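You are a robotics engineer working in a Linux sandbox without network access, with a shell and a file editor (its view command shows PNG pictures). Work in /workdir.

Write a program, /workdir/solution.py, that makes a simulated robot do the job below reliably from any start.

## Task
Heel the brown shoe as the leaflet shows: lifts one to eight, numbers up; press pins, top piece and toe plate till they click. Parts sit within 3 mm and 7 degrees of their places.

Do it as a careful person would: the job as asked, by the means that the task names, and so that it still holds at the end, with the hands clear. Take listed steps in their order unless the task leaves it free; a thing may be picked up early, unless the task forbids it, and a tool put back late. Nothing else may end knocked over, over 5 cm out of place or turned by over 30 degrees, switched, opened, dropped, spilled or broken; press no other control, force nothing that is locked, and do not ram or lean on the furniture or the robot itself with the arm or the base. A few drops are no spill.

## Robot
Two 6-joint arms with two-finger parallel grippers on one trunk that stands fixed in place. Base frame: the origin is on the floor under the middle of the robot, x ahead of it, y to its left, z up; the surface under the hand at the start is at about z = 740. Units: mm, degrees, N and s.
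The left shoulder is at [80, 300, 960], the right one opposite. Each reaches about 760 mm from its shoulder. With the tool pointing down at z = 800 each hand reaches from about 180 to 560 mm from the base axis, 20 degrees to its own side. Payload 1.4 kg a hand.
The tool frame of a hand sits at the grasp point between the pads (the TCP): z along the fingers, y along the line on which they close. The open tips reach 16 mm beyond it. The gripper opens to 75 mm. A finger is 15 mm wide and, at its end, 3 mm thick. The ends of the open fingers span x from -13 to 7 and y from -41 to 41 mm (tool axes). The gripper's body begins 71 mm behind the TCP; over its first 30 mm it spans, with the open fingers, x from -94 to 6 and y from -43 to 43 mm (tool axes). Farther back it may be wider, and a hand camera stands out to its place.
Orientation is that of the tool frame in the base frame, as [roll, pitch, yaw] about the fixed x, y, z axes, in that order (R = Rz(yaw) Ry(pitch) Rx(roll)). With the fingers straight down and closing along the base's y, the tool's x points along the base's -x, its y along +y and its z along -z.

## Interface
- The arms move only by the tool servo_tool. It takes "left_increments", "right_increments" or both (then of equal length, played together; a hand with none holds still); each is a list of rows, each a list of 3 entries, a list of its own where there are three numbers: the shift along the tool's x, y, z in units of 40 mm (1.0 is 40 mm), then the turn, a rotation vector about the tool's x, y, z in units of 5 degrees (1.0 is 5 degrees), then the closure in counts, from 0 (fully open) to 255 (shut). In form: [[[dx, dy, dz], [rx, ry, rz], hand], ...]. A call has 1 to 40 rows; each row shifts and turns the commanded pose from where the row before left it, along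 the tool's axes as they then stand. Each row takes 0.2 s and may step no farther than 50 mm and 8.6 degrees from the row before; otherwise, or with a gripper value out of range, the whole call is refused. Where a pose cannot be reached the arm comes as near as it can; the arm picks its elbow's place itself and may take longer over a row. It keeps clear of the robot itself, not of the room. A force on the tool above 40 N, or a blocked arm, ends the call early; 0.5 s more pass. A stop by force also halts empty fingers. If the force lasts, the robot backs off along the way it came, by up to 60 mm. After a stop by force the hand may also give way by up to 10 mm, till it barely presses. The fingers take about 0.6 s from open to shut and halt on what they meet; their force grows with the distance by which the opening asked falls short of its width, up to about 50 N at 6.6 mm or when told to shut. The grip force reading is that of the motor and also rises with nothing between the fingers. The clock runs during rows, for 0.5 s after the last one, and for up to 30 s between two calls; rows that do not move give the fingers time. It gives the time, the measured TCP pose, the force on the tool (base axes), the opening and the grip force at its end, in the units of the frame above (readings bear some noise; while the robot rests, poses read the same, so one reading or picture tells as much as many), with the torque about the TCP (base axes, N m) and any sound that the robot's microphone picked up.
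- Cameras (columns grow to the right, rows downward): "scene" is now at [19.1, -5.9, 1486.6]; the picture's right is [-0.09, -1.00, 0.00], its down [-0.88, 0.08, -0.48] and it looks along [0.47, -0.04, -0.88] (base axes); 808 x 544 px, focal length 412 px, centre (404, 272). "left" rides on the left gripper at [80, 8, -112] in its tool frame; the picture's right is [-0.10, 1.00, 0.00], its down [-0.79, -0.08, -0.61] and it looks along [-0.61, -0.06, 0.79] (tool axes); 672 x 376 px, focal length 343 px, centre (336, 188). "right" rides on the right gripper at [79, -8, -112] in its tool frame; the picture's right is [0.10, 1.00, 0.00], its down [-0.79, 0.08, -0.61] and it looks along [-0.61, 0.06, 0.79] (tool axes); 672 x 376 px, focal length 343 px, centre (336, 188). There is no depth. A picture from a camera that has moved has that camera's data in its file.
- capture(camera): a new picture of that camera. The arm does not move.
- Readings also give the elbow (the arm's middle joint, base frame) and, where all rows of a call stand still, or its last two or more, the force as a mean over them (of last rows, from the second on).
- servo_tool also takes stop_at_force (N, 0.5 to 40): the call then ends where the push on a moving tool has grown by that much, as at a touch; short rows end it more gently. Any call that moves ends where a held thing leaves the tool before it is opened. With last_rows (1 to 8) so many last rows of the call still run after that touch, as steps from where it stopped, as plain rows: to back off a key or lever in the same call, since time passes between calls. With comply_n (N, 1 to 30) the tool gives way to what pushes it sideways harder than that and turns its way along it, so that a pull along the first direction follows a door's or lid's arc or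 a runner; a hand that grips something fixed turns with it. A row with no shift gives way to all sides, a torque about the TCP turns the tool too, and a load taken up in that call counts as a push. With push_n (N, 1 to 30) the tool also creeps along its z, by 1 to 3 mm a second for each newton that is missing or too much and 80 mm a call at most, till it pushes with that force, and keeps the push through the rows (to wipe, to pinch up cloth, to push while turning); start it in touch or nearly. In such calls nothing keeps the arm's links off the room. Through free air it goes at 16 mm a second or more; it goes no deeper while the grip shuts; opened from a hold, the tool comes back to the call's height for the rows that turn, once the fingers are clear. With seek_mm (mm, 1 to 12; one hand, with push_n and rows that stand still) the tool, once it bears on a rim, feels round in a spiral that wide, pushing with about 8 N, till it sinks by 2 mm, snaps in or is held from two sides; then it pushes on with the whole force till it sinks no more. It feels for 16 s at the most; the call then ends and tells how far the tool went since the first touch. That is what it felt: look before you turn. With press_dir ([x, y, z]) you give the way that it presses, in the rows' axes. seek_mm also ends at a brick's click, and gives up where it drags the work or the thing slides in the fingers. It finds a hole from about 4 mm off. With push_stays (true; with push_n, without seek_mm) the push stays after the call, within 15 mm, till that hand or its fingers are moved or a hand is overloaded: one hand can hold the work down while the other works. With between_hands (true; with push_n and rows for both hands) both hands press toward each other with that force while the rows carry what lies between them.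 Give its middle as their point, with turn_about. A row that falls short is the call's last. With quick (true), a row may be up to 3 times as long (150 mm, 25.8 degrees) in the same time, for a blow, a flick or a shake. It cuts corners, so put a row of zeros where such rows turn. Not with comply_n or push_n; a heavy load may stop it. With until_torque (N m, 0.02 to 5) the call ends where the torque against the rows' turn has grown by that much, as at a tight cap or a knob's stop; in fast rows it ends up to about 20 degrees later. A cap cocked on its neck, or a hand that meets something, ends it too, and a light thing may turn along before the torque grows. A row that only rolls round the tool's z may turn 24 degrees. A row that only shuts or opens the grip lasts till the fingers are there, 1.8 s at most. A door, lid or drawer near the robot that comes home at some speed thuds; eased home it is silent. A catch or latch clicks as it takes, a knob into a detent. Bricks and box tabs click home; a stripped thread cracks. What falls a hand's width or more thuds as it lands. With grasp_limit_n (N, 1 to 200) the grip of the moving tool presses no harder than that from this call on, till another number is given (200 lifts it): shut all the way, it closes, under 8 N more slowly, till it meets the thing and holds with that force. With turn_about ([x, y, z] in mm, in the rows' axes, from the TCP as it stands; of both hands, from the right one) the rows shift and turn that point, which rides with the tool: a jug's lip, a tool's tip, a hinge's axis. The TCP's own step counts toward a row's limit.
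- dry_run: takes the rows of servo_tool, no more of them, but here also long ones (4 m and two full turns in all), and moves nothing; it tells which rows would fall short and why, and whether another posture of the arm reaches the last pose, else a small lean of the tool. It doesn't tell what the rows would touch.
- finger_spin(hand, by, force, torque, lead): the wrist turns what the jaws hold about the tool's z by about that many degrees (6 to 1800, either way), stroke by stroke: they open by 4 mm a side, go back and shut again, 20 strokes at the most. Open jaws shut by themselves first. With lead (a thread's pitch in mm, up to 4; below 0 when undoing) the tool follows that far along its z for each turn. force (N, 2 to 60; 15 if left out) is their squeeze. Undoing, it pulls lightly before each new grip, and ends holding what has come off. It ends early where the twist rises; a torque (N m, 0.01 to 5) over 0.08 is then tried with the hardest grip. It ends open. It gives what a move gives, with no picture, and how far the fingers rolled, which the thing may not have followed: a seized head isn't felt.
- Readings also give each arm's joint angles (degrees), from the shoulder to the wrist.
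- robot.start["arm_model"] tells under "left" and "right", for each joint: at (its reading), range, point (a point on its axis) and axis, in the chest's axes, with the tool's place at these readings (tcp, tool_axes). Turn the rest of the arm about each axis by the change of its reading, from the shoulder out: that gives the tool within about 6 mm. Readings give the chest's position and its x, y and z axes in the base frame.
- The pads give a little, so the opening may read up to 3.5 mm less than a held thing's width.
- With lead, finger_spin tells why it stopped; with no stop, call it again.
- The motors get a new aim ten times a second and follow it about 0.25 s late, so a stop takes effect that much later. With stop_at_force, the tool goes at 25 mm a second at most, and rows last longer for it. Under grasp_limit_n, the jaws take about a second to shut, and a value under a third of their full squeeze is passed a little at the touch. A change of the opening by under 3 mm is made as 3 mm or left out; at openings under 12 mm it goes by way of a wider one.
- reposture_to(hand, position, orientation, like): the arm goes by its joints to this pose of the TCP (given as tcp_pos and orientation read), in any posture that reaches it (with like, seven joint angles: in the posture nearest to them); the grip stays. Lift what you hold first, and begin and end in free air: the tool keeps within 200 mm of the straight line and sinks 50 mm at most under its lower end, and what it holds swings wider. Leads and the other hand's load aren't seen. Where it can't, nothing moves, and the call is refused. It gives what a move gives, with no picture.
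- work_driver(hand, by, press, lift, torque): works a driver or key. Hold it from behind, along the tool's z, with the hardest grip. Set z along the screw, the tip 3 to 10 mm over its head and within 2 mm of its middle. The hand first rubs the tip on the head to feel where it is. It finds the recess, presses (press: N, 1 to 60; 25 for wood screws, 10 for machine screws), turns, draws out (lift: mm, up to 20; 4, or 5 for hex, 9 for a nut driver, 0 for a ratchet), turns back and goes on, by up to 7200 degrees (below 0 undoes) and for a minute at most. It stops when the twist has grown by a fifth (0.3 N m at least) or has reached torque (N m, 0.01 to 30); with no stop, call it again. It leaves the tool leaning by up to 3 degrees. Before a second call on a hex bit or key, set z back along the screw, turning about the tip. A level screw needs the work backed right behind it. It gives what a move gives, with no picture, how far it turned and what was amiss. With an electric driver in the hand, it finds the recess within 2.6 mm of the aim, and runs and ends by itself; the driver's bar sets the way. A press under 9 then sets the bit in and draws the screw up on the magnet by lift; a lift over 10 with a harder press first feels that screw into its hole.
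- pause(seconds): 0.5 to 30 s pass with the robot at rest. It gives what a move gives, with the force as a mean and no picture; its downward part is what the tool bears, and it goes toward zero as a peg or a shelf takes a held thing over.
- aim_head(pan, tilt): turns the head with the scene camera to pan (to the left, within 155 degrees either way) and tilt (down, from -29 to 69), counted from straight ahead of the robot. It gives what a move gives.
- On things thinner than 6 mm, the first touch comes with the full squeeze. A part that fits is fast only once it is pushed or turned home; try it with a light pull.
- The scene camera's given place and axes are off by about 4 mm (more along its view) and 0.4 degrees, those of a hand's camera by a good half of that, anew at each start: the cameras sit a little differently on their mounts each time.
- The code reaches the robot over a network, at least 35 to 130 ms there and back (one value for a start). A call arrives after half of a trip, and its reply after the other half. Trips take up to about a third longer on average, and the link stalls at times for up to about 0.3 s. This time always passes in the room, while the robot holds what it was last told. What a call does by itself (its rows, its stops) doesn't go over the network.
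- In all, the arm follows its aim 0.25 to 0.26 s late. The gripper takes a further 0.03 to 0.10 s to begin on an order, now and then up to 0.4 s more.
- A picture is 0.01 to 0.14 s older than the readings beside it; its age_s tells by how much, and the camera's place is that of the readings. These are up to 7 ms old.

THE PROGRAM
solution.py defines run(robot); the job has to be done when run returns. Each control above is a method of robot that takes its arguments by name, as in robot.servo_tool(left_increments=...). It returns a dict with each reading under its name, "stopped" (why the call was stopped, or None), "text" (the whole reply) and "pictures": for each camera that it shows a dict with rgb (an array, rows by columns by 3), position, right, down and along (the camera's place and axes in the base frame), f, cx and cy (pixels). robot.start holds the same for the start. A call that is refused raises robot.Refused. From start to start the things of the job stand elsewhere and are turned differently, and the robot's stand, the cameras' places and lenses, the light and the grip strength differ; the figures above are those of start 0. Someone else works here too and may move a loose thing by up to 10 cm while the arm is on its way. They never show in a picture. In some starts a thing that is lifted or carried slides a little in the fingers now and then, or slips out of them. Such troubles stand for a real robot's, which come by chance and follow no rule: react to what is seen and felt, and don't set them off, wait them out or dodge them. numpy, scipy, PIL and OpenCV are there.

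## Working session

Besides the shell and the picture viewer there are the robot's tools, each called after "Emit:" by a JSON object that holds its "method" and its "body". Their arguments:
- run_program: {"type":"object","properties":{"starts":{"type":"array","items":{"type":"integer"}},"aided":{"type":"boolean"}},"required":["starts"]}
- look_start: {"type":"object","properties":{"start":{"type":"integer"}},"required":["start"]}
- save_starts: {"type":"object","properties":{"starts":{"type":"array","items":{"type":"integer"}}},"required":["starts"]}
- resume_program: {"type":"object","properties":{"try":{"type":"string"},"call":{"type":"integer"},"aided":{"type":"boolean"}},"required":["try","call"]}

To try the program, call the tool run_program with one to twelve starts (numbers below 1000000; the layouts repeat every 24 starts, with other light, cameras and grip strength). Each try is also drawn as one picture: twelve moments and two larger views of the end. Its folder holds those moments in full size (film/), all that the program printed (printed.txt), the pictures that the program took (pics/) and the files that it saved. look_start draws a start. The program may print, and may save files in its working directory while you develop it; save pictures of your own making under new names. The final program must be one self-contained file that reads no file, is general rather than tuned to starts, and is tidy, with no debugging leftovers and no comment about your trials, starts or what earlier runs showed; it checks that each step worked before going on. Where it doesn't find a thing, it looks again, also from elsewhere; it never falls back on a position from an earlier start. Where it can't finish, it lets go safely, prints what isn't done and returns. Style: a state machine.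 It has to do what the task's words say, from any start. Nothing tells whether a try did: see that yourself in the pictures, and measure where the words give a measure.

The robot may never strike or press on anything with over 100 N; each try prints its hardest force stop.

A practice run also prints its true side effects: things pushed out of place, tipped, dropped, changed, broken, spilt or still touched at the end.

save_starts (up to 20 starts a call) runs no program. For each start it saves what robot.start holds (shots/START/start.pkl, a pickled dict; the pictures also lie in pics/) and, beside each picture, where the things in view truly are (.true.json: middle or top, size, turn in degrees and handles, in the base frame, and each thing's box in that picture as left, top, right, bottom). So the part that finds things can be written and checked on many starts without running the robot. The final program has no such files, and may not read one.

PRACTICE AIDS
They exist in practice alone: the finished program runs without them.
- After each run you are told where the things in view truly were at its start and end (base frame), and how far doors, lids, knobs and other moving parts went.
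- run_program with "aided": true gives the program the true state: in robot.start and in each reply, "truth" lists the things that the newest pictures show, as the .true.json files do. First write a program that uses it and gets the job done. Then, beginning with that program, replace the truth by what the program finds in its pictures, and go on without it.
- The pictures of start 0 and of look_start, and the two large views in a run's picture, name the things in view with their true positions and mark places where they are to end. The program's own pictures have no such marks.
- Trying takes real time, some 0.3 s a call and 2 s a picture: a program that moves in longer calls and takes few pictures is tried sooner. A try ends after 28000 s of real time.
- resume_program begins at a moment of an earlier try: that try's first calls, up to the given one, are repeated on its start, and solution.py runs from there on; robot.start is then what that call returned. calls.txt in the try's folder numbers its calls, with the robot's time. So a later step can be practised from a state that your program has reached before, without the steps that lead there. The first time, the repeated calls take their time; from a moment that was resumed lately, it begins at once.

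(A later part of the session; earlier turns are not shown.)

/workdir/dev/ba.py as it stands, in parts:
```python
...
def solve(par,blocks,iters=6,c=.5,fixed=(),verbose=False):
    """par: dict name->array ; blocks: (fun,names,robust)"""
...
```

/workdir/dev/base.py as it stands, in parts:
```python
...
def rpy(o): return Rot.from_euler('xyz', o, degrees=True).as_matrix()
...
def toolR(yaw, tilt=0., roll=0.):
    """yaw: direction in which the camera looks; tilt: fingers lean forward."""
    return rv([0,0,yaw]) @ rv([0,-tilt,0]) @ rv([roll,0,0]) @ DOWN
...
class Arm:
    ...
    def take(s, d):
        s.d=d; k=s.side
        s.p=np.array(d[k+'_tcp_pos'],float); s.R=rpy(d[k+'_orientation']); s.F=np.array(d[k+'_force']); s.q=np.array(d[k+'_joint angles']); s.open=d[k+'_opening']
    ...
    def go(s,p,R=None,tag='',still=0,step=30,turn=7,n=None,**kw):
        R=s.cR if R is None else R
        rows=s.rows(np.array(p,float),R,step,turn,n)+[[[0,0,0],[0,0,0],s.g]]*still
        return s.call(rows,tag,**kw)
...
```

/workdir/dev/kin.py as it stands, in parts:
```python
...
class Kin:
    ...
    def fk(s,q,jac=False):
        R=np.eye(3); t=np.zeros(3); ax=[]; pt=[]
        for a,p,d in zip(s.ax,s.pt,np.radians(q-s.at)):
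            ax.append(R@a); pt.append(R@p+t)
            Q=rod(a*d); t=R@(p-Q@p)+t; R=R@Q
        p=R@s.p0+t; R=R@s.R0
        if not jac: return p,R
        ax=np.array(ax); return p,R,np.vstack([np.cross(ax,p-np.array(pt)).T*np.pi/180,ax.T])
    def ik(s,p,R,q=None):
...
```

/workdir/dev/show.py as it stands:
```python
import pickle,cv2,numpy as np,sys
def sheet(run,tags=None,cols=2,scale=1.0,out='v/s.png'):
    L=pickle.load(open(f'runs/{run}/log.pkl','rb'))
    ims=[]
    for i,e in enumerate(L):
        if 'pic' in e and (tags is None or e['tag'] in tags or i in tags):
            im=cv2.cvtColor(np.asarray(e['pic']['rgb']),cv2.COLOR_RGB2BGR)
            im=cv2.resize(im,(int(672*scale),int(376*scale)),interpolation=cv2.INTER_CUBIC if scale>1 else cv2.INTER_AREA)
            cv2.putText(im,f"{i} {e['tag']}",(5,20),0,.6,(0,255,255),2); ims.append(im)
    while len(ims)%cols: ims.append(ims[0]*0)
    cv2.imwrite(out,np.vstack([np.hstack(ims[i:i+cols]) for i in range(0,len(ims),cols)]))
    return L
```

View /workdir/start0/pics/000_scene.png

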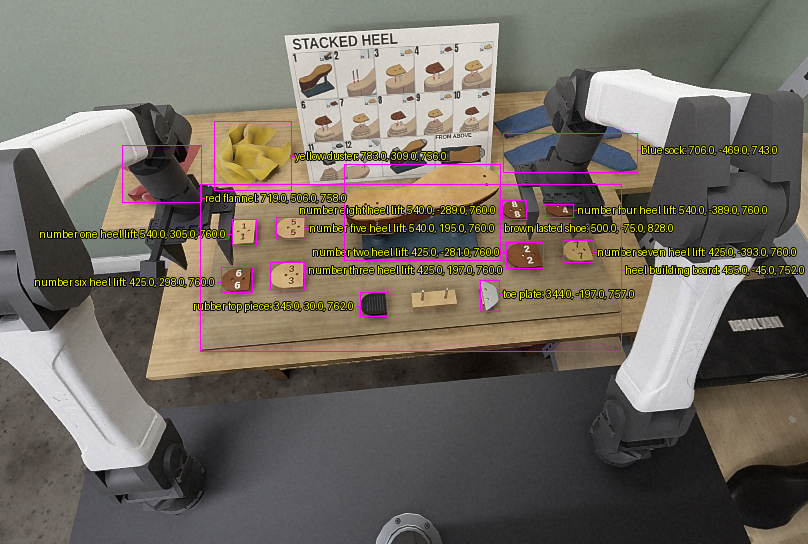

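```bash
cd /workdir; python -c "
import sys; sys.path.insert(0,'dev')
from show import *
L=pickle.load(open('runs/004_start0/log.pkl','rb'))
ids=[i for i,e in enumerate(L) if 'pic' in e and e['tag']=='mid']
for i in ids: print(i,L[i]['side'][0],np.round(L[i]['d'][L[i]['side']+'_tcp_pos']),end='; ')
sheet('004_start0',[ids[j] for j in (0,1,2,4,5,10,12,17,18)],3,.75)
"
```

```text
45 l [479.  58. 962.]; 47 l [510.  42. 934.]; 49 l [510.  42. 896.]; 51 l [511.  40. 898.]; 53 l [510.  29. 914.]; 55 l [503.  21. 918.]; 57 l [500.  19. 942.]; 59 l [511.  50. 914.]; 61 l [512. -29. 957.]; 63 l [521. -57. 978.]; 65 l [423.  -2. 996.]; 67 l [365.   0. 947.]; 69 l [350.  32. 826.]; 71 l [354.  28. 803.]; 73 l [345.  32. 792.]; 75 l [333.  26. 801.]; 77 l [333.  33. 806.]; 79 l [344. -65. 843.]; 81 l [345. -85. 836.]; 83 l [331. -84. 835.]; 85 l [328.   0. 961.]; 87 l [300. 298. 959.]; 133 r [ 490. -188.  973.]; 135 r [ 507. -188.  948.]; 137 r [ 513. -190.  941.]; 139 r [ 506. -183.  942.]; 141 r [ 503. -182.  934.]; 143 r [ 517. -128.  966.]; 145 r [ 503. -188.  934.]; 147 r [ 522. -122.  964.]; 149 r [ 531.  -81. 1002.]; 151 r [512. -52. 942.]; 153 r [499.  18. 952.]; 155 r [421. -94. 996.]; 157 r [ 360. -150.  946.]; 159 r [ 374. -171.  847.]; 161 r [ 342. -198.  787.]; 163 r [ 335. -190.  801.]; 165 r [ 339. -190.  798.]; 167 r [ 341. -200.  801.]; 169 r [ 347. -112.  841.]; 171 r [346. -92. 827.]; 173 r [334. -87. 839.]; 175 r [ 329. -100.  960.]; 177 r [ 301. -299.  960.]; 
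```

View /workdir/v/s.png

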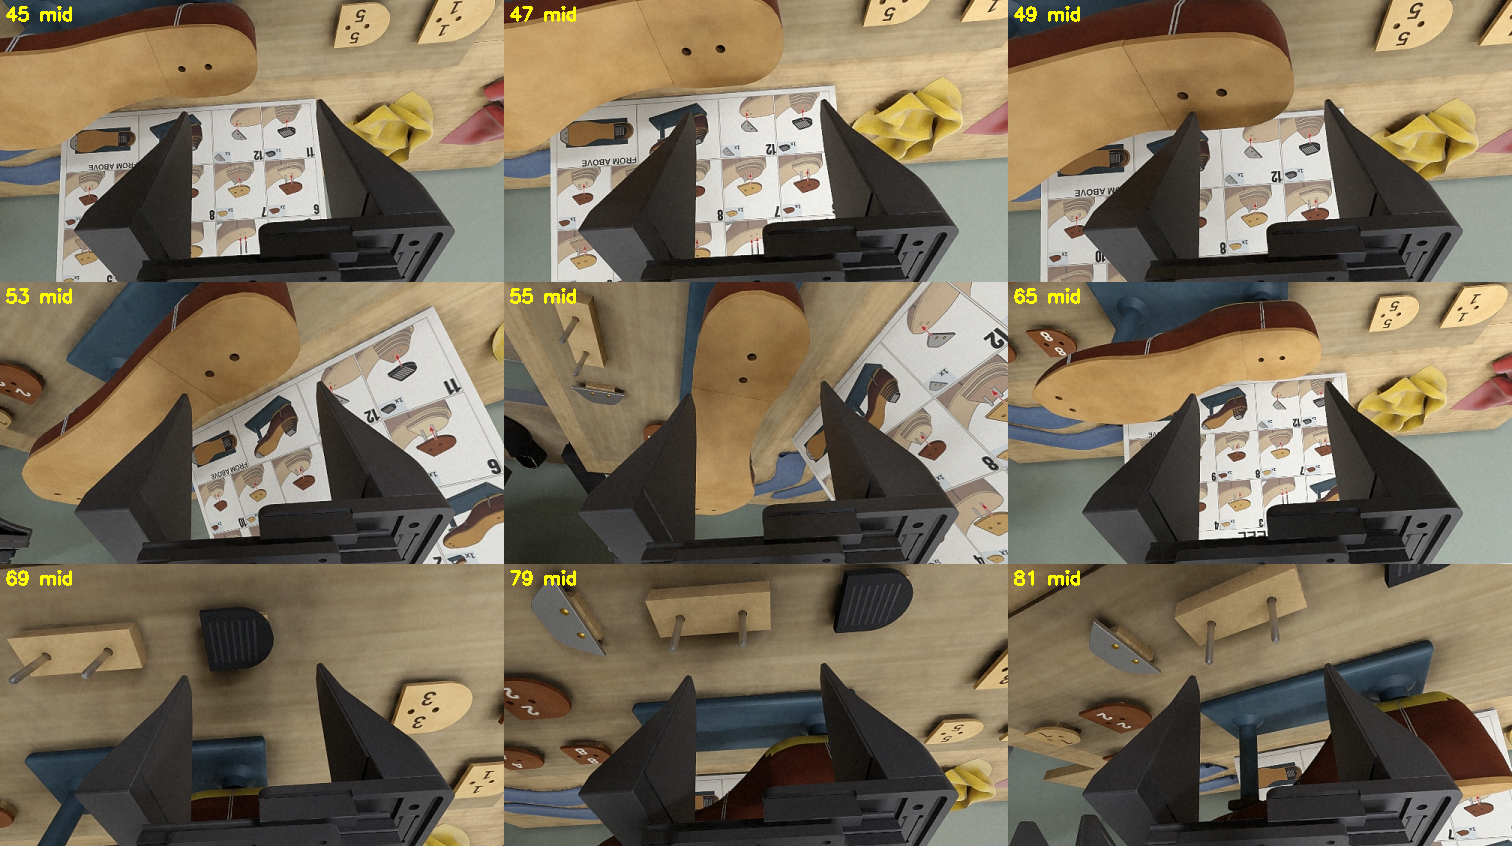

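```bash
cd /workdir; cat > dev/b1.py <<'E'
import sys; sys.path.insert(0,'/workdir/dev')
from kin import *
for run,st in(('004_start0',0),('004_start14',14),('003_start0',0)):
  L=pickle.load(open(f'runs/{run}/log.pkl','rb')); S=pickle.load(open(f'shots/{st}/start.pkl','rb'))
  for side in('left','right'):
    K=Kin(S,side); E=[];T=[];LV=[]
    for e in L:
        if 'cp' in e and e['side']==side:
            d=e['d']; q=np.delete(d[side+'_joint angles'],2); q,_=K.ik(np.array(d[side+'_tcp_pos']),rpy(d[side+'_orientation']),q)
            qc,m=K.ik(e['cp'],e['cR'],q)
            if m<3: continue
            J=K.fk(q,True)[2]; tau=(J[:3]*180/np.pi/1000).T@np.array(d.get(side+'_mean force',d[side+'_force']))+J[3:].T@np.array(d[side+'_ft_torque'])
            E.append(qc-q);T.append(tau);LV.append(J[2]/7)
    E=np.array(E);T=np.array(T);LV=np.array(LV)
    print(run,side,len(E))
    for j in range(6):
        A=np.c_[np.radians(E[:,j]),np.ones(len(E)),LV[:,j]]; c=np.linalg.lstsq(A,-T[:,j],rcond=1e-4)[0]
        print('  J',j+1,'K,c,lev',c,'res',(A@c+T[:,j]).std().round(3),'tau pct',np.percentile(T[:,j],[0,10,50,90,100]),'err',np.percentile(E[:,j],[0,10,50,90,100]))
E
python dev/b1.py | head -28
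```

```text
004_start0 left 46
  J 1 K,c,lev [23.63  0.01  0.  ] res 0.194 tau pct [-0.63 -0.32  0.01  0.24  0.31] err [-0.83 -0.26  0.01  0.27  0.35]
  J 2 K,c,lev [-46.9    0.63   0.89] res 0.668 tau pct [-1.67 -0.87 -0.28  1.54  2.26] err [-1.82 -1.   -0.49  1.05  1.49]
  J 3 K,c,lev [81.33  0.65  1.38] res 1.706 tau pct [-3.14 -2.35 -0.32  2.92  3.56] err [-2.55 -0.74  0.23  0.89  2.04]
  J 4 K,c,lev [-89.84  -0.08   1.92] res 1.621 tau pct [-3.09 -1.85 -0.06  2.51  3.23] err [-1.32 -0.59  0.07  0.57  1.11]
  J 5 K,c,lev [ 3.31  0.   -0.28] res 0.08 tau pct [-0.18 -0.1   0.01  0.11  0.19] err [-0.69 -0.49 -0.21  0.36  0.61]
  J 6 K,c,lev [ 5.85  0.02 -0.48] res 0.159 tau pct [-0.31 -0.26  0.03  0.21  0.28] err [-1.03 -0.61 -0.22  0.33  0.48]
004_start0 right 46
  J 1 K,c,lev [42.8  -0.07  0.  ] res 0.196 tau pct [-0.97 -0.27  0.14  0.38  0.87] err [-0.98 -0.41 -0.04  0.39  0.55]
  J 2 K,c,lev [24.99  2.12  2.2 ] res 1.525 tau pct [-9.05 -0.96 -0.12  1.74  2.1 ] err [-1.6  -1.11 -0.43  0.85  6.07]
  J 3 K,c,lev [95.13  0.32  1.11] res 1.84 tau pct [-4.99 -2.53 -1.02  3.06  3.36] err [-1.32 -0.58  0.19  1.16  3.83]
  J 4 K,c,lev [-59.78  -0.02   0.69] res 1.57 tau pct [-3.04 -2.16 -0.59  2.67  3.08] err [-1.96 -0.79  0.11  0.62  3.91]
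  J 5 K,c,lev [10.52  0.02 -0.58] res 0.121 tau pct [-1.01 -0.15 -0.05  0.15  0.34] err [-0.59 -0.42  0.05  0.42  4.63]
  J 6 K,c,lev [ 0.14 -0.01  3.2 ] res 0.148 tau pct [-0.36 -0.2   0.02  0.16  0.36] err [-0.65 -0.47 -0.22  0.46  1.47]
004_start14 left 46
  J 1 K,c,lev [33.29  0.04  0.  ] res 0.17 tau pct [-0.65 -0.3   0.02  0.25  0.44] err [-0.49 -0.37  0.05  0.3   0.36]
  J 2 K,c,lev [-37.11   0.68   0.98] res 0.614 tau pct [-0.9  -0.74 -0.08  1.25  2.03] err [-1.81 -1.03 -0.4   0.78  1.23]
  J 3 K,c,lev [103.96  -0.26  -0.61] res 1.425 tau pct [-2.6  -2.1  -0.31  2.72  3.12] err [-1.72 -0.89 -0.23  0.65  1.68]
  J 4 K,c,lev [-59.69  -0.09  -0.  ] res 1.418 tau pct [-2.01 -1.62 -0.25  2.14  2.94] err [-1.62 -0.49 -0.08  0.51  0.98]
  J 5 K,c,lev [-0.02 -0.   -0.14] res 0.074 tau pct [-0.17 -0.1   0.    0.1   0.16] err [-0.62 -0.49 -0.24  0.57  0.67]
  J 6 K,c,lev [11.88  0.02 -0.04] res 0.134 tau pct [-0.3  -0.23  0.03  0.17  0.35] err [-0.64 -0.45 -0.17  0.37  0.47]
004_start14 right 46
  J 1 K,c,lev [44.42 -0.1   0.  ] res 0.199 tau pct [-0.68 -0.23  0.08  0.35  0.71] err [-0.67 -0.15 -0.01  0.34  0.5 ]
  J 2 K,c,lev [19.26  2.09  2.22] res 1.455 tau pct [-8.28 -0.95 -0.18  1.63  2.29] err [-1.21 -0.96 -0.61  0.86  5.72]
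  J 3 K,c,lev [131.92  -0.15   0.02] res 1.366 tau pct [-4.48 -2.43 -1.05  2.73  3.69] err [-1.26 -0.74  0.17  0.83  3.18]
  J 4 K,c,lev [-95.85  -0.03   1.94] res 1.556 tau pct [-2.86 -1.93 -0.58  2.24  3.17] err [-1.15 -0.63  0.13  0.53  0.93]
  J 5 K,c,lev [10.53  0.02 -0.36] res 0.091 tau pct [-0.87 -0.13 -0.05  0.1   0.23] err [-0.67 -0.43 -0.02  0.61  3.79]
  J 6 K,c,lev [-0.61 -0.01  1.38] res 0.14 tau pct [-0.35 -0.19  0.03  0.19  0.28] err [-0.55 -0.38 -0.16  0.49  1.  ]
```

```bash
cd /workdir; cat > dev/b1.py <<'E'
import sys; sys.path.insert(0,'/workdir/dev')
from kin import *
from scipy.optimize import least_squares
for run,st in(('004_start0',0),('004_start14',14)):
  L=pickle.load(open(f'runs/{run}/log.pkl','rb')); S=pickle.load(open(f'shots/{st}/start.pkl','rb'))
  for side in('left','right'):
    K=Kin(S,side); E=[];W=[];JS=[]
    for e in L:
        if 'cp' in e and e['side']==side:
            d=e['d']; q=np.delete(d[side+'_joint angles'],2); q,_=K.ik(np.array(d[side+'_tcp_pos']),rpy(d[side+'_orientation']),q)
            qc,m=K.ik(e['cp'],e['cR'],q)
            if m<3: continue
            J=K.fk(q,True)[2]; J[:3]*=.18/np.pi
            E.append(np.radians(qc-q));W.append(np.r_[d.get(side+'_mean force',d[side+'_force']),d[side+'_ft_torque']]);JS.append(J)
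    E=np.array(E);W=np.array(W);JS=np.array(JS)
    for mode in('full','lin','damp'):
        def f(x):
            o=[]
            for e,w,J in zip(E,W,JS):
                t=x[:6]*e+x[6:9]@np.eye(6)[1:4]*J[2]
                if mode=='full': o.append(-np.linalg.solve(J.T,t)-w)
                elif mode=='lin': o.append(np.r_[-np.linalg.pinv(J[:3].T)@t,0,0,0]-w)
                else: o.append(-np.linalg.solve(J@J.T+np.diag([x[9]]*3+[x[10]]*3)**2,J@t)-w)
            return np.array(o)
        o=least_squares(lambda x:f(x)[:,:3].ravel(),np.r_[80,80,80,10,10,10,0,0,0,.02,.02])
        print(run,side,mode,o.x,f(o.x).std(0),W.std(0))
    if side=='right': i=np.abs(W[:,2]).argmax(); print(np.degrees(E[i]),W[i]); 
print(K.ax,K.pt,K.p0,K.rng)
E
python dev/b1.py
```

```text
004_start0 left full [ 22.44  85.48 -14.32  -3.32  22.9   -0.26  -0.53   0.01   3.56   0.02   0.02] [3.26 1.88 2.05 0.7  1.29 0.18] [6.63 3.49 1.64 0.04 0.05 0.05]
004_start0 left lin [  48.41   57.43  227.25  107.22   -9.02 -212.72    0.05    2.83   -1.77    0.02    0.02] [4.73 2.81 2.04 0.04 0.05 0.05] [6.63 3.49 1.64 0.04 0.05 0.05]
004_start0 left damp [24.68 83.24 15.19  1.4  24.78  0.01 -0.41  0.5  -1.72 -0.05  0.  ] [3.55 2.33 1.76 0.54 1.2  0.13] [6.63 3.49 1.64 0.04 0.05 0.05]
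004_start0 right full [46.38 64.18  6.5  18.47 -7.84  7.31 -0.9   0.08 -5.03  0.02  0.02] [4.06 1.29 2.15 0.52 1.47 0.18] [7.3  2.45 4.12 0.12 0.32 0.05]
004_start0 right lin [  42.46   74.43   91.95  -43.05   -4.62 -162.03   -0.8     1.69   10.24    0.02    0.02] [5.44 1.85 3.66 0.12 0.32 0.05] [7.3  2.45 4.12 0.12 0.32 0.05]
004_start0 right damp [ 36.13  76.38  75.72 -32.21  30.93 -16.01  -0.64   1.09  13.63  -0.     2.85] [5.46 1.94 3.59 0.1  0.31 0.06] [7.3  2.45 4.12 0.12 0.32 0.05]
[-0.98  6.07  3.83 -1.96  4.63  1.47] [-6.86 -0.57 23.83  0.79 -2.08  0.16]
004_start14 left full [ 33.83  42.21   5.52 -40.98  10.67   2.96  -0.24   0.19  -0.06   0.02   0.02] [3.99 2.34 1.62 0.48 0.78 0.1 ] [5.69 2.85 1.19 0.05 0.05 0.04]
004_start14 left lin [ 47.35  53.31 242.47  83.18  42.69 298.59  -0.11  -1.67  -2.19   0.02   0.02] [3.69 1.89 1.87 0.05 0.05 0.04] [5.69 2.85 1.19 0.05 0.05 0.04]
004_start14 left damp [34.08 68.14 29.05 -7.44 26.19  1.51 -0.3  -0.04  1.06 -0.05  0.  ] [3.03 1.65 1.09 0.5  0.89 0.12] [5.69 2.85 1.19 0.05 0.05 0.04]
004_start14 right full [38.15 63.13 26.71 -3.8  -9.78  6.12 -0.26  0.02  0.42  0.02  0.02] [3.32 0.96 1.62 0.51 1.45 0.17] [6.98 2.28 3.68 0.13 0.32 0.05]
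004_start14 right lin [ 33.77  65.65 215.13  53.28   7.69 -43.07  -0.34   2.12   2.6    0.02   0.02] [4.95 1.57 2.48 0.13 0.32 0.05] [6.98 2.28 3.68 0.13 0.32 0.05]
004_start14 right damp [ 40.07  62.82  44.81   7.07 -12.89   5.74  -0.06   0.4    1.53   0.    -0.18] [3.38 1.02 1.48 0.51 1.37 0.17] [6.98 2.28 3.68 0.13 0.32 0.05]
[-0.67  5.72  3.18 -1.15  3.79  1.  ] [-6.74 -0.5  21.27  0.8  -2.17  0.02]
[[ 0.    0.    1.  ]
 [-0.    1.    0.  ]
 [-0.    1.    0.  ]
 [-0.    1.    0.  ]
 [-1.   -0.   -0.01]
 [ 0.    0.01 -1.  ]] [[  60.1 -299.9  919. ]
 [  80.1 -299.8  959.9]
 [ 197.7 -299.3 1196.2]
 [ 439.7 -298.2 1125.1]
 [ 479.6 -298.  1051.3]
 [ 440.3 -297.9 1015.8]] [ 396.9 -297.4  884.6] [[-148.  173.]
 [ -88.  118.]
 [   2.  175.]
 [ -88.   88.]
 [   2.  178.]
 [-118.  118.]]
```

```bash
cd /workdir; cat > dev/e3.py <<'E'
def run(robot):
    try: main(robot)
    finally: pickle.dump(OUT,open('log.pkl','wb'))
OUT=[]
def main(robot):
    As=[Arm(robot,'left'),Arm(robot,'right')]; Ks=[Kin(robot.start,'left'),Kin(robot.start,'right')]
    P=[(np.array([500,100,1000.]),toolR(0,22)),(np.array([480,-320,830.]),toolR(0,15))]
    As[0].go([400,300,1000.])
    for A,(p,R) in zip(As,P): A.go(p,R)
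    Q=[K.ik(p,R)[0] for K,(p,R) in zip(Ks,P)]; print(Q)
    def play(tag,seqs,goal=None):
        kw={}
        for A,K,seq in zip(As,Ks,seqs):
            rows=[]
            for q in seq: rows+=A.rows(*K.fk(q),n=1)
            kw[A.side+'_increments']=rows
        d=robot.servo_tool(**kw)
        for A in As: A.take(d)
        qs=[K.ik(A.p,A.R,A.q[K.use])[0] for A,K in zip(As,Ks)]
        OUT.append(dict(tag=tag,cmd=[s[-1] for s in seqs],seq=seqs,q=qs,qr=[A.q[Ks[0].use] for A in As],p=[A.p for A in As],cp=[A.cp for A in As],F=[A.F for A in As],t=d['clock'],goal=goal,st=d['stopped']))
        return qs
    band=np.array([.3,.9,.9,.6,.45,.45])
    play('pre',[[q-band*4,q-band*4,q-2*band] for q in Q])
    for a in list(np.arange(-2,1.01,.15))+list(np.arange(1,-3.1,-.15)): play('ramp',[[q+band*a] for q in Q])
    for i in range(3): play('wait',[[q+band*a]*5 for q in Q])
    rng=np.random.default_rng(0)
    for mode in range(3):
      for i in range(8):
        G=[K.ik(p+rng.uniform(-5,5,3),R,q)[0] for K,(p,R),q in zip(Ks,P,Q)]
        amp=[[2,-1.8,1.6,-1.45,1.3,-1.15,1,-.85,0],[1.5,1.5,-1.35,-1.35,1.2,1.2,-1.05,-1.05,.9,.9,0],[3,-3,2.6,-2.3,2,-1.7,1.4,-1.1,0]][mode]
        play('dith%d'%mode,[[g+band*a for a in amp] for g in G],G)
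    for i in range(4):
        for z,n in((25,2),(10,3),(5,2),(0,2)):
            z0=[A.cp[2] for A in As]
            play('desc',[[K.ik(np.r_[p[:2],a+(p[2]+z-a)*(j+1)/n],R,q)[0] for j in range(n)] for K,(p,R),q,a in zip(Ks,P,Q,z0)])
E
cat dev/base.py dev/kin_only.py dev/e3.py > solution.py
```

```text
(no output)
```

Emit:
{"method": "run_program", "body": {"starts": [0]}}

```text
start 0: the program crashed; ended at 5 s after 4 calls; force stops 0; side effects: none; picture: runs/005_start0/film.png
truly, at the start (base frame, mm): number one heel lift middle [540.0, 305.0, 760.0], turned -90.0 degrees; number two heel lift middle [425.0, -281.0, 760.0], turned -90.0 degrees; number three heel lift middle [425.0, 197.0, 760.0], turned -90.0 degrees; number four heel lift middle [540.0, -389.0, 760.0], turned -90.0 degrees; number five heel lift middle [540.0, 195.0, 760.0], turned -90.0 degrees; number six heel lift middle [425.0, 298.0, 760.0], turned -90.0 degrees; number seven heel lift middle [425.0, -393.0, 760.0], turned -90.0 degrees; number eight heel lift middle [540.0, -289.0, 760.0], turned -90.0 degrees; heel pin middle [345.0, -110.0, 775.0], turned -90.0 degrees; rubber top piece middle [345.0, 30.0, 762.0], turned -90.0 degrees; toe plate middle [344.0, -197.0, 757.0], turned -90.0 degrees; brown lasted shoe middle [500.0, -75.0, 828.0], turned -90.0 degrees; heel building board middle [455.0, -45.0, 752.0], turned -90.0 degrees; blue sock middle [706.0, -469.0, 743.0], its own corners (two of the hem, then the upper outer ends) [[647.0, -611.0, 745.0], [777.0, -479.0, 744.0], [722.0, -305.0, 745.0], [664.0, -327.0, 748.0]], the middle of its top edge [693.0, -489.0, 743.0], 100% lying open; red flannel middle [719.0, 506.0, 758.0], its own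 corners [[663.0, 558.0, 741.0], [694.0, 451.0, 741.0], [825.0, 431.0, 741.0], [774.0, 617.0, 741.0]], 35% lying open; yellow duster middle [783.0, 309.0, 756.0], its own corners [[884.0, 357.0, 741.0], [858.0, 244.0, 741.0], [793.0, 209.0, 771.0], [671.0, 314.0, 741.0]], 36% lying open
truly, at the end (base frame, mm): number one heel lift middle [540.0, 305.0, 760.0], turned -90.0 degrees; number two heel lift middle [425.0, -281.0, 760.0], turned -90.0 degrees; number three heel lift middle [425.0, 197.0, 760.0], turned -90.0 degrees; number four heel lift middle [540.0, -389.0, 760.0], turned -90.0 degrees; number five heel lift middle [540.0, 195.0, 760.0], turned -90.0 degrees; number six heel lift middle [425.0, 298.0, 760.0], turned -90.0 degrees; number seven heel lift middle [425.0, -393.0, 760.0], turned -90.0 degrees; number eight heel lift middle [540.0, -289.0, 760.0], turned -90.0 degrees; rubber top piece middle [345.0, 30.0, 762.0], turned -90.0 degrees; toe plate middle [344.0, -197.0, 757.0], turned -90.0 degrees; brown lasted shoe middle [500.0, -75.0, 828.0], turned -90.0 degrees; heel building board middle [455.0, -45.0, 752.0], turned -90.0 degrees; blue sock middle [706.0, -469.0, 743.0], its own corners (two of the hem, then the upper outer ends) [[647.0, -611.0, 745.0], [777.0, -479.0, 744.0], [722.0, -305.0, 745.0], [664.0, -327.0, 748.0]], the middle of its top edge [693.0, -489.0, 743.0], 100% lying open; heel leaflet middle [763.0, -53.0, 873.0], turned -90.0 degrees; blue sock middle [811.0, -469.0, 743.0], its own corners (two of the hem, then the upper outer ends) [[752.0, -612.0, 744.0], [882.0, -479.0, 744.0], [827.0, -305.0, 745.0], [769.0, -327.0, 748.0]], the middle of its top edge [798.0, -489.0, 743.0], 100% lying open; yellow duster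 middle [783.0, 309.0, 756.0], its own corners [[884.0, 357.0, 741.0], [858.0, 244.0, 741.0], [793.0, 209.0, 771.0], [671.0, 314.0, 741.0]], 36% lying open
 l t 1.4 p [398.  299.9 996.9] err [-2.  -0.1 -3.1] [ 0.   0.4 -0.1] F [-7.4  0.9 -3.3] o 75.0  rt 0.8
 l t 3.6 p [ 500.1  103.  1004.3] err [0.1 3.  4.3] [-0.28 -0.2  -0.11] F [-10.6   5.8  -6.8] o 75.0  rt 1.2
 r t 5.1 p [ 476.1 -318.5  832.4] err [-3.9  1.5  2.4] [-0.1   0.3   0.07] F [-7.3  0.6 -0.2] o 75.0  rt 0.8
[array([25.55, 43.9 , 38.94, 77.13, 99.3 , 23.9 ]), array([-2.75, 34.81, 93.09, 37.12, 89.29, -2.66])]
Traceback (most recent call last):
  File "solution.py", line 73, in run
    try: main(robot)
         ~~~~^^^^^^^
  File "solution.py", line 94, in main
    play('pre',[[q-band*4,q-band*4,q-2*band] for q in Q])
    ~~~~^^^^^^^^^^^^^^^^^^^^^^^^^^^^^^^^^^^^^^^^^^^^^^^^^
  File "solution.py", line 88, in play
    d=robot.servo_tool(**kw)
Refused: row 1 steps farther than a row can; nothing moved
```

```bash
cd /workdir; sed -i 's/band=np.array(\[.3,.9,.9,.6,.45,.45\])/band=np.array([.3,.9,-.9,.6,.45,.45])/' dev/e3.py; cat dev/base.py dev/kin_only.py dev/e3.py > solution.py
```

```text
(no output)
```

Emit:
{"method": "run_program", "body": {"starts": [0], "aided": true}}

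```text
start 0: the program ran to its end; ended at 132 s after 96 calls; force stops 0; side effects: none; picture: runs/006_start0/film.png
truly, at the start (base frame, mm): number one heel lift middle [540.0, 305.0, 760.0], turned -90.0 degrees; number two heel lift middle [425.0, -281.0, 760.0], turned -90.0 degrees; number three heel lift middle [425.0, 197.0, 760.0], turned -90.0 degrees; number four heel lift middle [540.0, -389.0, 760.0], turned -90.0 degrees; number five heel lift middle [540.0, 195.0, 760.0], turned -90.0 degrees; number six heel lift middle [425.0, 298.0, 760.0], turned -90.0 degrees; number seven heel lift middle [425.0, -393.0, 760.0], turned -90.0 degrees; number eight heel lift middle [540.0, -289.0, 760.0], turned -90.0 degrees; heel pin middle [345.0, -110.0, 775.0], turned -90.0 degrees; rubber top piece middle [345.0, 30.0, 762.0], turned -90.0 degrees; toe plate middle [344.0, -197.0, 757.0], turned -90.0 degrees; brown lasted shoe middle [500.0, -75.0, 828.0], turned -90.0 degrees; heel building board middle [455.0, -45.0, 752.0], turned -90.0 degrees; blue sock middle [706.0, -469.0, 743.0], its own corners (two of the hem, then the upper outer ends) [[647.0, -611.0, 745.0], [777.0, -479.0, 744.0], [722.0, -305.0, 745.0], [664.0, -327.0, 748.0]], the middle of its top edge [693.0, -489.0, 743.0], 100% lying open; red flannel middle [719.0, 506.0, 758.0], its own corners [[663.0, 558.0, 741.0], [694.0, 451.0, 741.0], [825.0, 431.0, 741.0], [774.0, 617.0, 741.0]], 35% lying open; yellow duster middle [783.0, 309.0, 756.0], its own corners [[884.0, 357.0, 741.0], [858.0, 244.0, 741.0], [793.0, 209.0, 771.0], [671.0, 314.0, 741.0]], 36% lying open
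truly, at the end (base frame, mm): number one heel lift middle [540.0, 305.0, 760.0], turned -90.0 degrees; number two heel lift middle [425.0, -281.0, 760.0], turned -90.0 degrees; number three heel lift middle [425.0, 197.0, 760.0], turned -90.0 degrees; number four heel lift middle [540.0, -389.0, 760.0], turned -90.0 degrees; number five heel lift middle [540.0, 195.0, 760.0], turned -90.0 degrees; number six heel lift middle [425.0, 298.0, 760.0], turned -90.0 degrees; number seven heel lift middle [425.0, -393.0, 760.0], turned -90.0 degrees; number eight heel lift middle [540.0, -289.0, 760.0], turned -90.0 degrees; rubber top piece middle [345.0, 30.0, 762.0], turned -90.0 degrees; toe plate middle [344.0, -197.0, 757.0], turned -90.0 degrees; brown lasted shoe middle [500.0, -75.0, 828.0], turned -90.0 degrees; blue sock middle [706.0, -469.0, 743.0], its own corners (two of the hem, then the upper outer ends) [[647.0, -611.0, 745.0], [777.0, -479.0, 744.0], [722.0, -305.0, 745.0], [664.0, -327.0, 748.0]], the middle of its top edge [693.0, -489.0, 743.0], 100% lying open; heel building board middle [455.0, -45.0, 752.0], turned -90.0 degrees; heel leaflet middle [763.0, -53.0, 873.0], turned -90.0 degrees; blue sock middle [811.0, -469.0, 743.0], its own corners (two of the hem, then the upper outer ends) [[752.0, -612.0, 744.0], [882.0, -479.0, 744.0], [827.0, -305.0, 745.0], [769.0, -327.0, 748.0]], the middle of its top edge [798.0, -489.0, 743.0], 100% lying open; yellow duster middle [783.0, 309.0, 756.0], its own corners [[884.0, 357.0, 741.0], [858.0, 244.0, 741.0], [793.0, 209.0, 771.0], [671.0, 314.0, 741.0]], 36% lying open
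 l t 1.4 p [398.1 300.3 996.9] err [-1.9  0.3 -3.1] [ 0.   0.4 -0.1] F [-4.   0.5 -2. ] o 75.0  rt 0.8
 l t 3.6 p [ 500.1  103.5 1004.1] err [0.1 3.5 4.1] [-0.46 -0.2  -0.09] F [-9.4  5.2 -6.3] o 75.0  rt 1.2
 r t 5.0 p [ 477.3 -318.2  832.8] err [-2.7  1.8  2.8] [-0.1   0.2   0.07] F [ 1.1 -0.5 -0.3] o 75.0  rt 0.8
[array([25.55, 43.9 , 38.94, 77.13, 99.3 , 23.9 ]), array([-2.75, 34.81, 93.09, 37.12, 89.29, -2.66])]
```

```bash
cd /workdir; python -c "import matplotlib; print(matplotlib.__version__)"; cat > dev/plot.py <<'E'
import cv2,numpy as np
COL=[(0,0,255),(0,150,0),(255,0,0),(0,140,200),(200,0,200),(120,120,0),(0,0,0)]
def panel(series,title='',w=480,h=260):
    im=np.full((h,w,3),255,np.uint8); xs=np.concatenate([s[0] for s in series]); ys=np.concatenate([s[1] for s in series])
    x0,x1,y0,y1=xs.min(),xs.max()+1e-9,ys.min(),ys.max()+1e-9
    f=lambda x,y:(int(45+(x-x0)/(x1-x0)*(w-55)),int(h-20-(y-y0)/(y1-y0)*(h-40)))
    for t in np.linspace(0,1,5):
        y=y0+t*(y1-y0); cv2.line(im,f(x0,y),f(x1,y),(225,225,225)); cv2.putText(im,'%.2f'%y,(0,f(x0,y)[1]),0,.38,(0,0,0))
        x=x0+t*(x1-x0); cv2.putText(im,'%.1f'%x,(f(x,y0)[0]-18,h-5),0,.38,(0,0,0))
    for (x,y),c in zip(series,COL*5):
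        P=[f(a,b) for a,b in zip(x,y)]; cv2.polylines(im,[np.array(P)],False,c,1,cv2.LINE_AA)
        for p in P: cv2.circle(im,p,2,c,-1)
    cv2.putText(im,title,(60,14),0,.5,(0,0,0)); return im
def grid(ims,cols,out='v/p.png'):
    ims=list(ims)
    while len(ims)%cols: ims.append(ims[0]*0)
    cv2.imwrite(out,np.vstack([np.hstack(ims[i:i+cols]) for i in range(0,len(ims),cols)]))
E
cat > dev/b2.py <<'E'
import sys; sys.path.insert(0,'/workdir/dev')
from plot import *; import pickle
np.set_printoptions(precision=2,suppress=True,linewidth=170)
O=pickle.load(open('runs/006_start0/log.pkl','rb'))
R=[o for o in O if o['tag'] in('ramp','wait')]
ims=[]
for j in range(6):
    S=[]
    for a in (0,1):
        c=np.array([o['cmd'][a][j] for o in R]); q=np.array([o['q'][a][j] for o in R]); S.append((np.arange(len(c)),q-c[0]))
    S.append((np.arange(len(c)),c-c[0])); ims.append(panel(S,'J%d'%(j+1)))
grid(ims,3)
for o in O:
    if o['tag'][0]=='d': print(o['tag'],o['p'][0]-o['cp'][0],o['q'][0]-o['cmd'][0],'|',o['p'][1]-o['cp'][1],o['q'][1]-o['cmd'][1])
E
python dev/b2.py
```

```text
dith0 [-0.57  1.2   0.49] [-0.09 -0.13  0.09  0.16  0.02 -0.06] | [-0.27 -1.23 -0.53] [-0.17  0.09 -0.02  0.03  0.01  0.03]
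dith0 [ 0.23  0.3  -1.34] [-0.05 -0.22  0.72 -0.52 -0.05 -0.14] | [-0.95 -0.56  0.47] [-0.08 -0.15  0.12  0.13  0.03  0.12]
dith0 [ 0.13  0.26 -2.1 ] [ 0.    0.19  0.13 -0.03  0.13  0.14] | [-1.26  0.17 -3.71] [-0.01  0.59 -0.09  0.1  -0.08 -0.02]
dith0 [-1.   -0.03 -1.98] [ 0.    0.27 -0.09  0.31 -0.14 -0.01] | [-0.84  0.39 -2.47] [ 0.01  0.3   0.09 -0.09 -0.13 -0.18]
dith0 [-0.55 -0.84 -0.37] [ 0.11 -0.2   0.45 -0.27 -0.03 -0.08] | [-0.31  0.04 -1.4 ] [ 0.01  0.23 -0.05  0.02  0.04  0.1 ]
dith0 [-1.08  0.51 -2.95] [0.01 0.13 0.38 0.07 0.04 0.01] | [-0.41  0.75 -2.3 ] [ 0.1   0.37 -0.06 -0.   -0.01 -0.1 ]
dith0 [-1.06  0.2  -4.64] [-0.02  0.17  0.7  -0.15 -0.13  0.  ] | [-1.18  0.88 -3.12] [ 0.12  0.46 -0.02  0.06  0.   -0.08]
dith0 [-0.04  1.32  1.98] [-0.11 -0.32  0.12  0.01  0.08 -0.04] | [-1.1   1.13 -2.23] [ 0.15  0.3   0.03  0.08 -0.02 -0.15]
dith1 [-0.84 -0.13  2.33] [ 0.1   0.2  -0.92  0.81  0.19  0.29] | [-0.59  0.04 -0.89] [ 0.05  0.29 -0.29  0.4   0.13  0.04]
dith1 [-0.26 -0.2  -0.3 ] [ 0.13 -0.09  0.24 -0.1   0.33  0.31] | [-0.26  0.99  0.48] [ 0.22  0.13 -0.36  0.52  0.19 -0.08]
dith1 [-0.55  0.11  3.89] [ 0.09 -0.3  -0.34  0.31  0.26  0.21] | [-0.5   0.61 -0.02] [ 0.09  0.14 -0.25  0.41  0.09  0.27]
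dith1 [-0.2  -0.22  0.55] [ 0.13  0.27 -0.61  0.47  0.28  0.05] | [ 1.35 -0.19  1.03] [ 0.06  0.17 -0.54  0.35  0.24  0.16]
dith1 [-0.4   0.45  2.2 ] [ 0.03 -0.17 -0.2   0.23  0.18  0.01] | [-0.45 -0.1  -1.55] [-0.01  0.38 -0.27  0.29 -0.01 -0.11]
dith1 [-0.59  0.2   2.22] [ 0.07 -0.16 -0.23  0.25  0.2   0.05] | [1.43 0.41 0.44] [ 0.06  0.25 -0.51  0.27  0.04  0.16]
dith1 [0.05 0.06 3.19] [ 0.06 -0.14 -0.46  0.27  0.25  0.19] | [-1.02  0.85 -2.09] [ 0.11  0.22  0.13 -0.05  0.02  0.01]
dith1 [-0.87 -0.08 -0.85] [ 0.09  0.54 -0.85  0.83  0.18  0.26] | [-0.34 -0.01 -0.67] [ 0.04  0.15 -0.11  0.15  0.14  0.13]
dith2 [-0.09  0.07  1.2 ] [-0.02  0.32 -0.87  0.63 -0.08 -0.1 ] | [-2.42  0.7  -1.72] [ 0.13  0.15  0.12  0.32  0.11 -0.07]
dith2 [-0.02  0.06  1.14] [-0.04  0.09 -0.43  0.3  -0.11 -0.04] | [-0.99 -0.03 -0.81] [-0.01  0.04  0.12  0.04 -0.04 -0.2 ]
dith2 [-1.01  0.08 -0.54] [ 0.06  0.18 -0.25  0.42  0.05  0.02] | [-0.98 -0.99 -1.06] [-0.18  0.24 -0.17  0.33 -0.13 -0.17]
dith2 [-0.48 -0.43 -1.69] [ 0.07 -0.02  0.41 -0.19 -0.03 -0.09] | [-1.96 -0.41 -0.97] [-0.06 -0.05  0.3   0.05 -0.   -0.06]
dith2 [-1.34 -0.2  -0.86] [ 0.09 -0.24  0.6  -0.13  0.01  0.03] | [-2.02  0.11 -1.12] [-0.03  0.03  0.19  0.18 -0.16 -0.32]
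dith2 [-2.08 -0.06 -0.25] [ 0.12 -0.44  0.81 -0.11  0.08  0.25] | [-1.48 -0.16 -1.84] [-0.02  0.2   0.1   0.1   0.04  0.07]
dith2 [-1.2  -0.01  3.42] [-0.03 -0.12 -0.6   0.61 -0.25  0.05] | [-2.23  0.42 -0.97] [ 0.05  0.05  0.12  0.33 -0.02 -0.15]
dith2 [-0.39 -0.29 -3.73] [ 0.05  0.1   0.66 -0.33 -0.03 -0.07] | [-1.14  0.12 -1.15] [ 0.01  0.04  0.2  -0.04 -0.04 -0.18]
desc [-1.   -0.1   6.31] [ 0.05 -4.45  7.31 -4.14 -0.06 -0.09] | [ -2.7   3.  -10.2] [ 0.42  1.4   0.1  -0.11  0.12  0.2 ]
desc [-0.8  0.2 -4.2] [ 0.03 -0.11  1.14 -0.47  0.01 -0.07] | [1.7 1.9 1.9] [ 0.27  0.34 -1.04  0.9   0.05  0.16]
desc [-1.1 -0.1 -5. ] [ 0.04  0.17  0.79 -0.23 -0.09 -0.12] | [2.1 1.9 4.4] [ 0.27 -0.05 -0.99  0.94  0.04  0.16]
desc [-0.8  0.3 -4.6] [ 0.    0.17  0.69 -0.21 -0.03 -0.08] | [2.9 1.3 6.6] [ 0.22 -0.42 -0.89  0.81  0.11  0.13]
desc [ 1.4  -0.8   3.21] [ 0.01 -3.16  5.61 -3.61 -0.02 -0.1 ] | [ -4.1   2.1 -11. ] [ 0.29  1.36  0.36 -0.12  0.12  0.17]
desc [-0.6  0.1 -4.3] [ 0.01  0.25  0.5  -0.1  -0.03 -0.07] | [0.9 1.7 2. ] [ 0.24  0.26 -0.93  0.97  0.05  0.13]
desc [-1.1 -0.4 -4.6] [ 0.08  0.32  0.41  0.   -0.08 -0.09] | [1.2 1.6 4.4] [ 0.23 -0.15 -0.84  0.99  0.03  0.12]
desc [-0.5 -0.9 -4.8] [ 0.12  0.5   0.15 -0.   -0.03 -0.07] | [1.9 1.5 6.4] [ 0.25 -0.53 -0.68  0.8   0.12  0.15]
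desc [ 1.9  -1.5   2.21] [ 0.07 -2.98  5.55 -3.71 -0.   -0.05] | [-2.4  2.  -8.5] [ 0.28  1.34 -0.21  0.26  0.11  0.16]
desc [-0.5 -0.4 -4.5] [ 0.06  0.36  0.35 -0.06 -0.05 -0.12] | [2.  1.9 2.8] [ 0.27  0.33 -1.24  1.11  0.03  0.07]
desc [-0.7  0.1 -5.2] [ 0.    0.26  0.67 -0.2  -0.11 -0.16] | [1.8 1.4 5.2] [ 0.2  -0.17 -0.99  1.06  0.02  0.1 ]
desc [-0.3 -0.6 -5.5] [ 0.06  0.59  0.14 -0.   -0.09 -0.11] | [2.5 1.5 7. ] [ 0.25 -0.54 -0.79  0.83  0.12  0.15]
desc [ 1.9  -2.    3.51] [ 0.12 -3.05  5.37 -3.71 -0.03 -0.14] | [-4.6  1.9 -9.1] [0.26 1.1  0.31 0.18 0.11 0.14]
desc [-0.1 -0.5 -4.6] [ 0.05  0.58 -0.03  0.1  -0.05 -0.13] | [2.  1.4 3.8] [ 0.2   0.09 -1.07  0.98  0.03  0.1 ]
desc [ 0.4 -0.6 -4.6] [ 0.04  0.87 -0.55  0.32 -0.06 -0.14] | [1.3 1.5 5.6] [ 0.25 -0.31 -0.86  1.06  0.11  0.05]
desc [-0.3 -0.5 -4.1] [ 0.06  0.62 -0.23  0.25 -0.05 -0.12] | [2.3 1.2 7.7] [ 0.21 -0.56 -0.95  1.1   0.11  0.11]Traceback (most recent call last):
  File "<string>", line 1, in <module>
    import matplotlib; print(matplotlib.__version__)
    ^^^^^^^^^^^^^^^^^
ModuleNotFoundError: No module named 'matplotlib'
```

View /workdir/v/p.png

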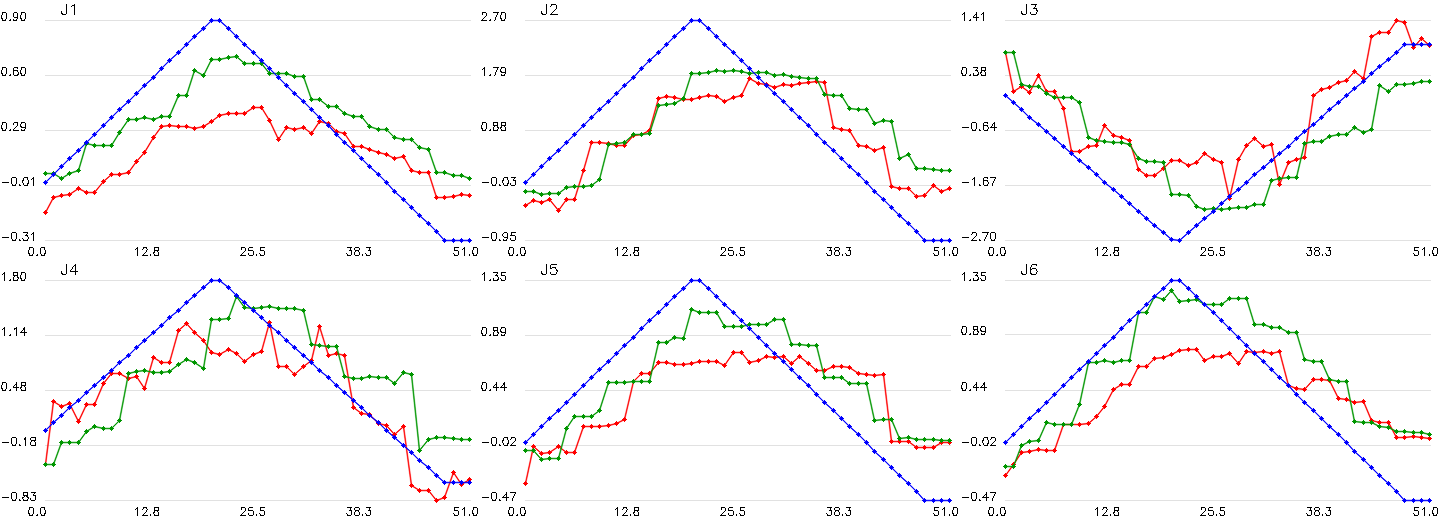

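```bash
cd /workdir; python -c "
import pickle,cv2,numpy as np
L=pickle.load(open('runs/004_start0/log.pkl','rb'))
g=[i for i,e in enumerate(L) if 'pic' in e and e['tag']=='grip']; print(g,[L[i]['d'][L[i]['side']+'_opening'] for i in g])
def c(i,x,y,w,h,s): return cv2.resize(L[i]['pic']['rgb'][y:y+h,x:x+w,::-1],None,fx=s,fy=s,interpolation=cv2.INTER_CUBIC)
a=np.hstack([c(79,170,20,200,120,4),c(171,200,20,200,120,4)])
b=np.hstack([c(g[3],240,120,200,120,4),c(g[2],240,120,200,120,4)])
cv2.imwrite('v/s.png',np.vstack([a,b]))
"
```

```text
[35, 37, 39, 41, 43, 123, 125, 127, 129, 131] [57.0, 37.0, 19.1, 0.0, 74.8, 57.0, 37.0, 19.1, 0.0, 74.8]
```

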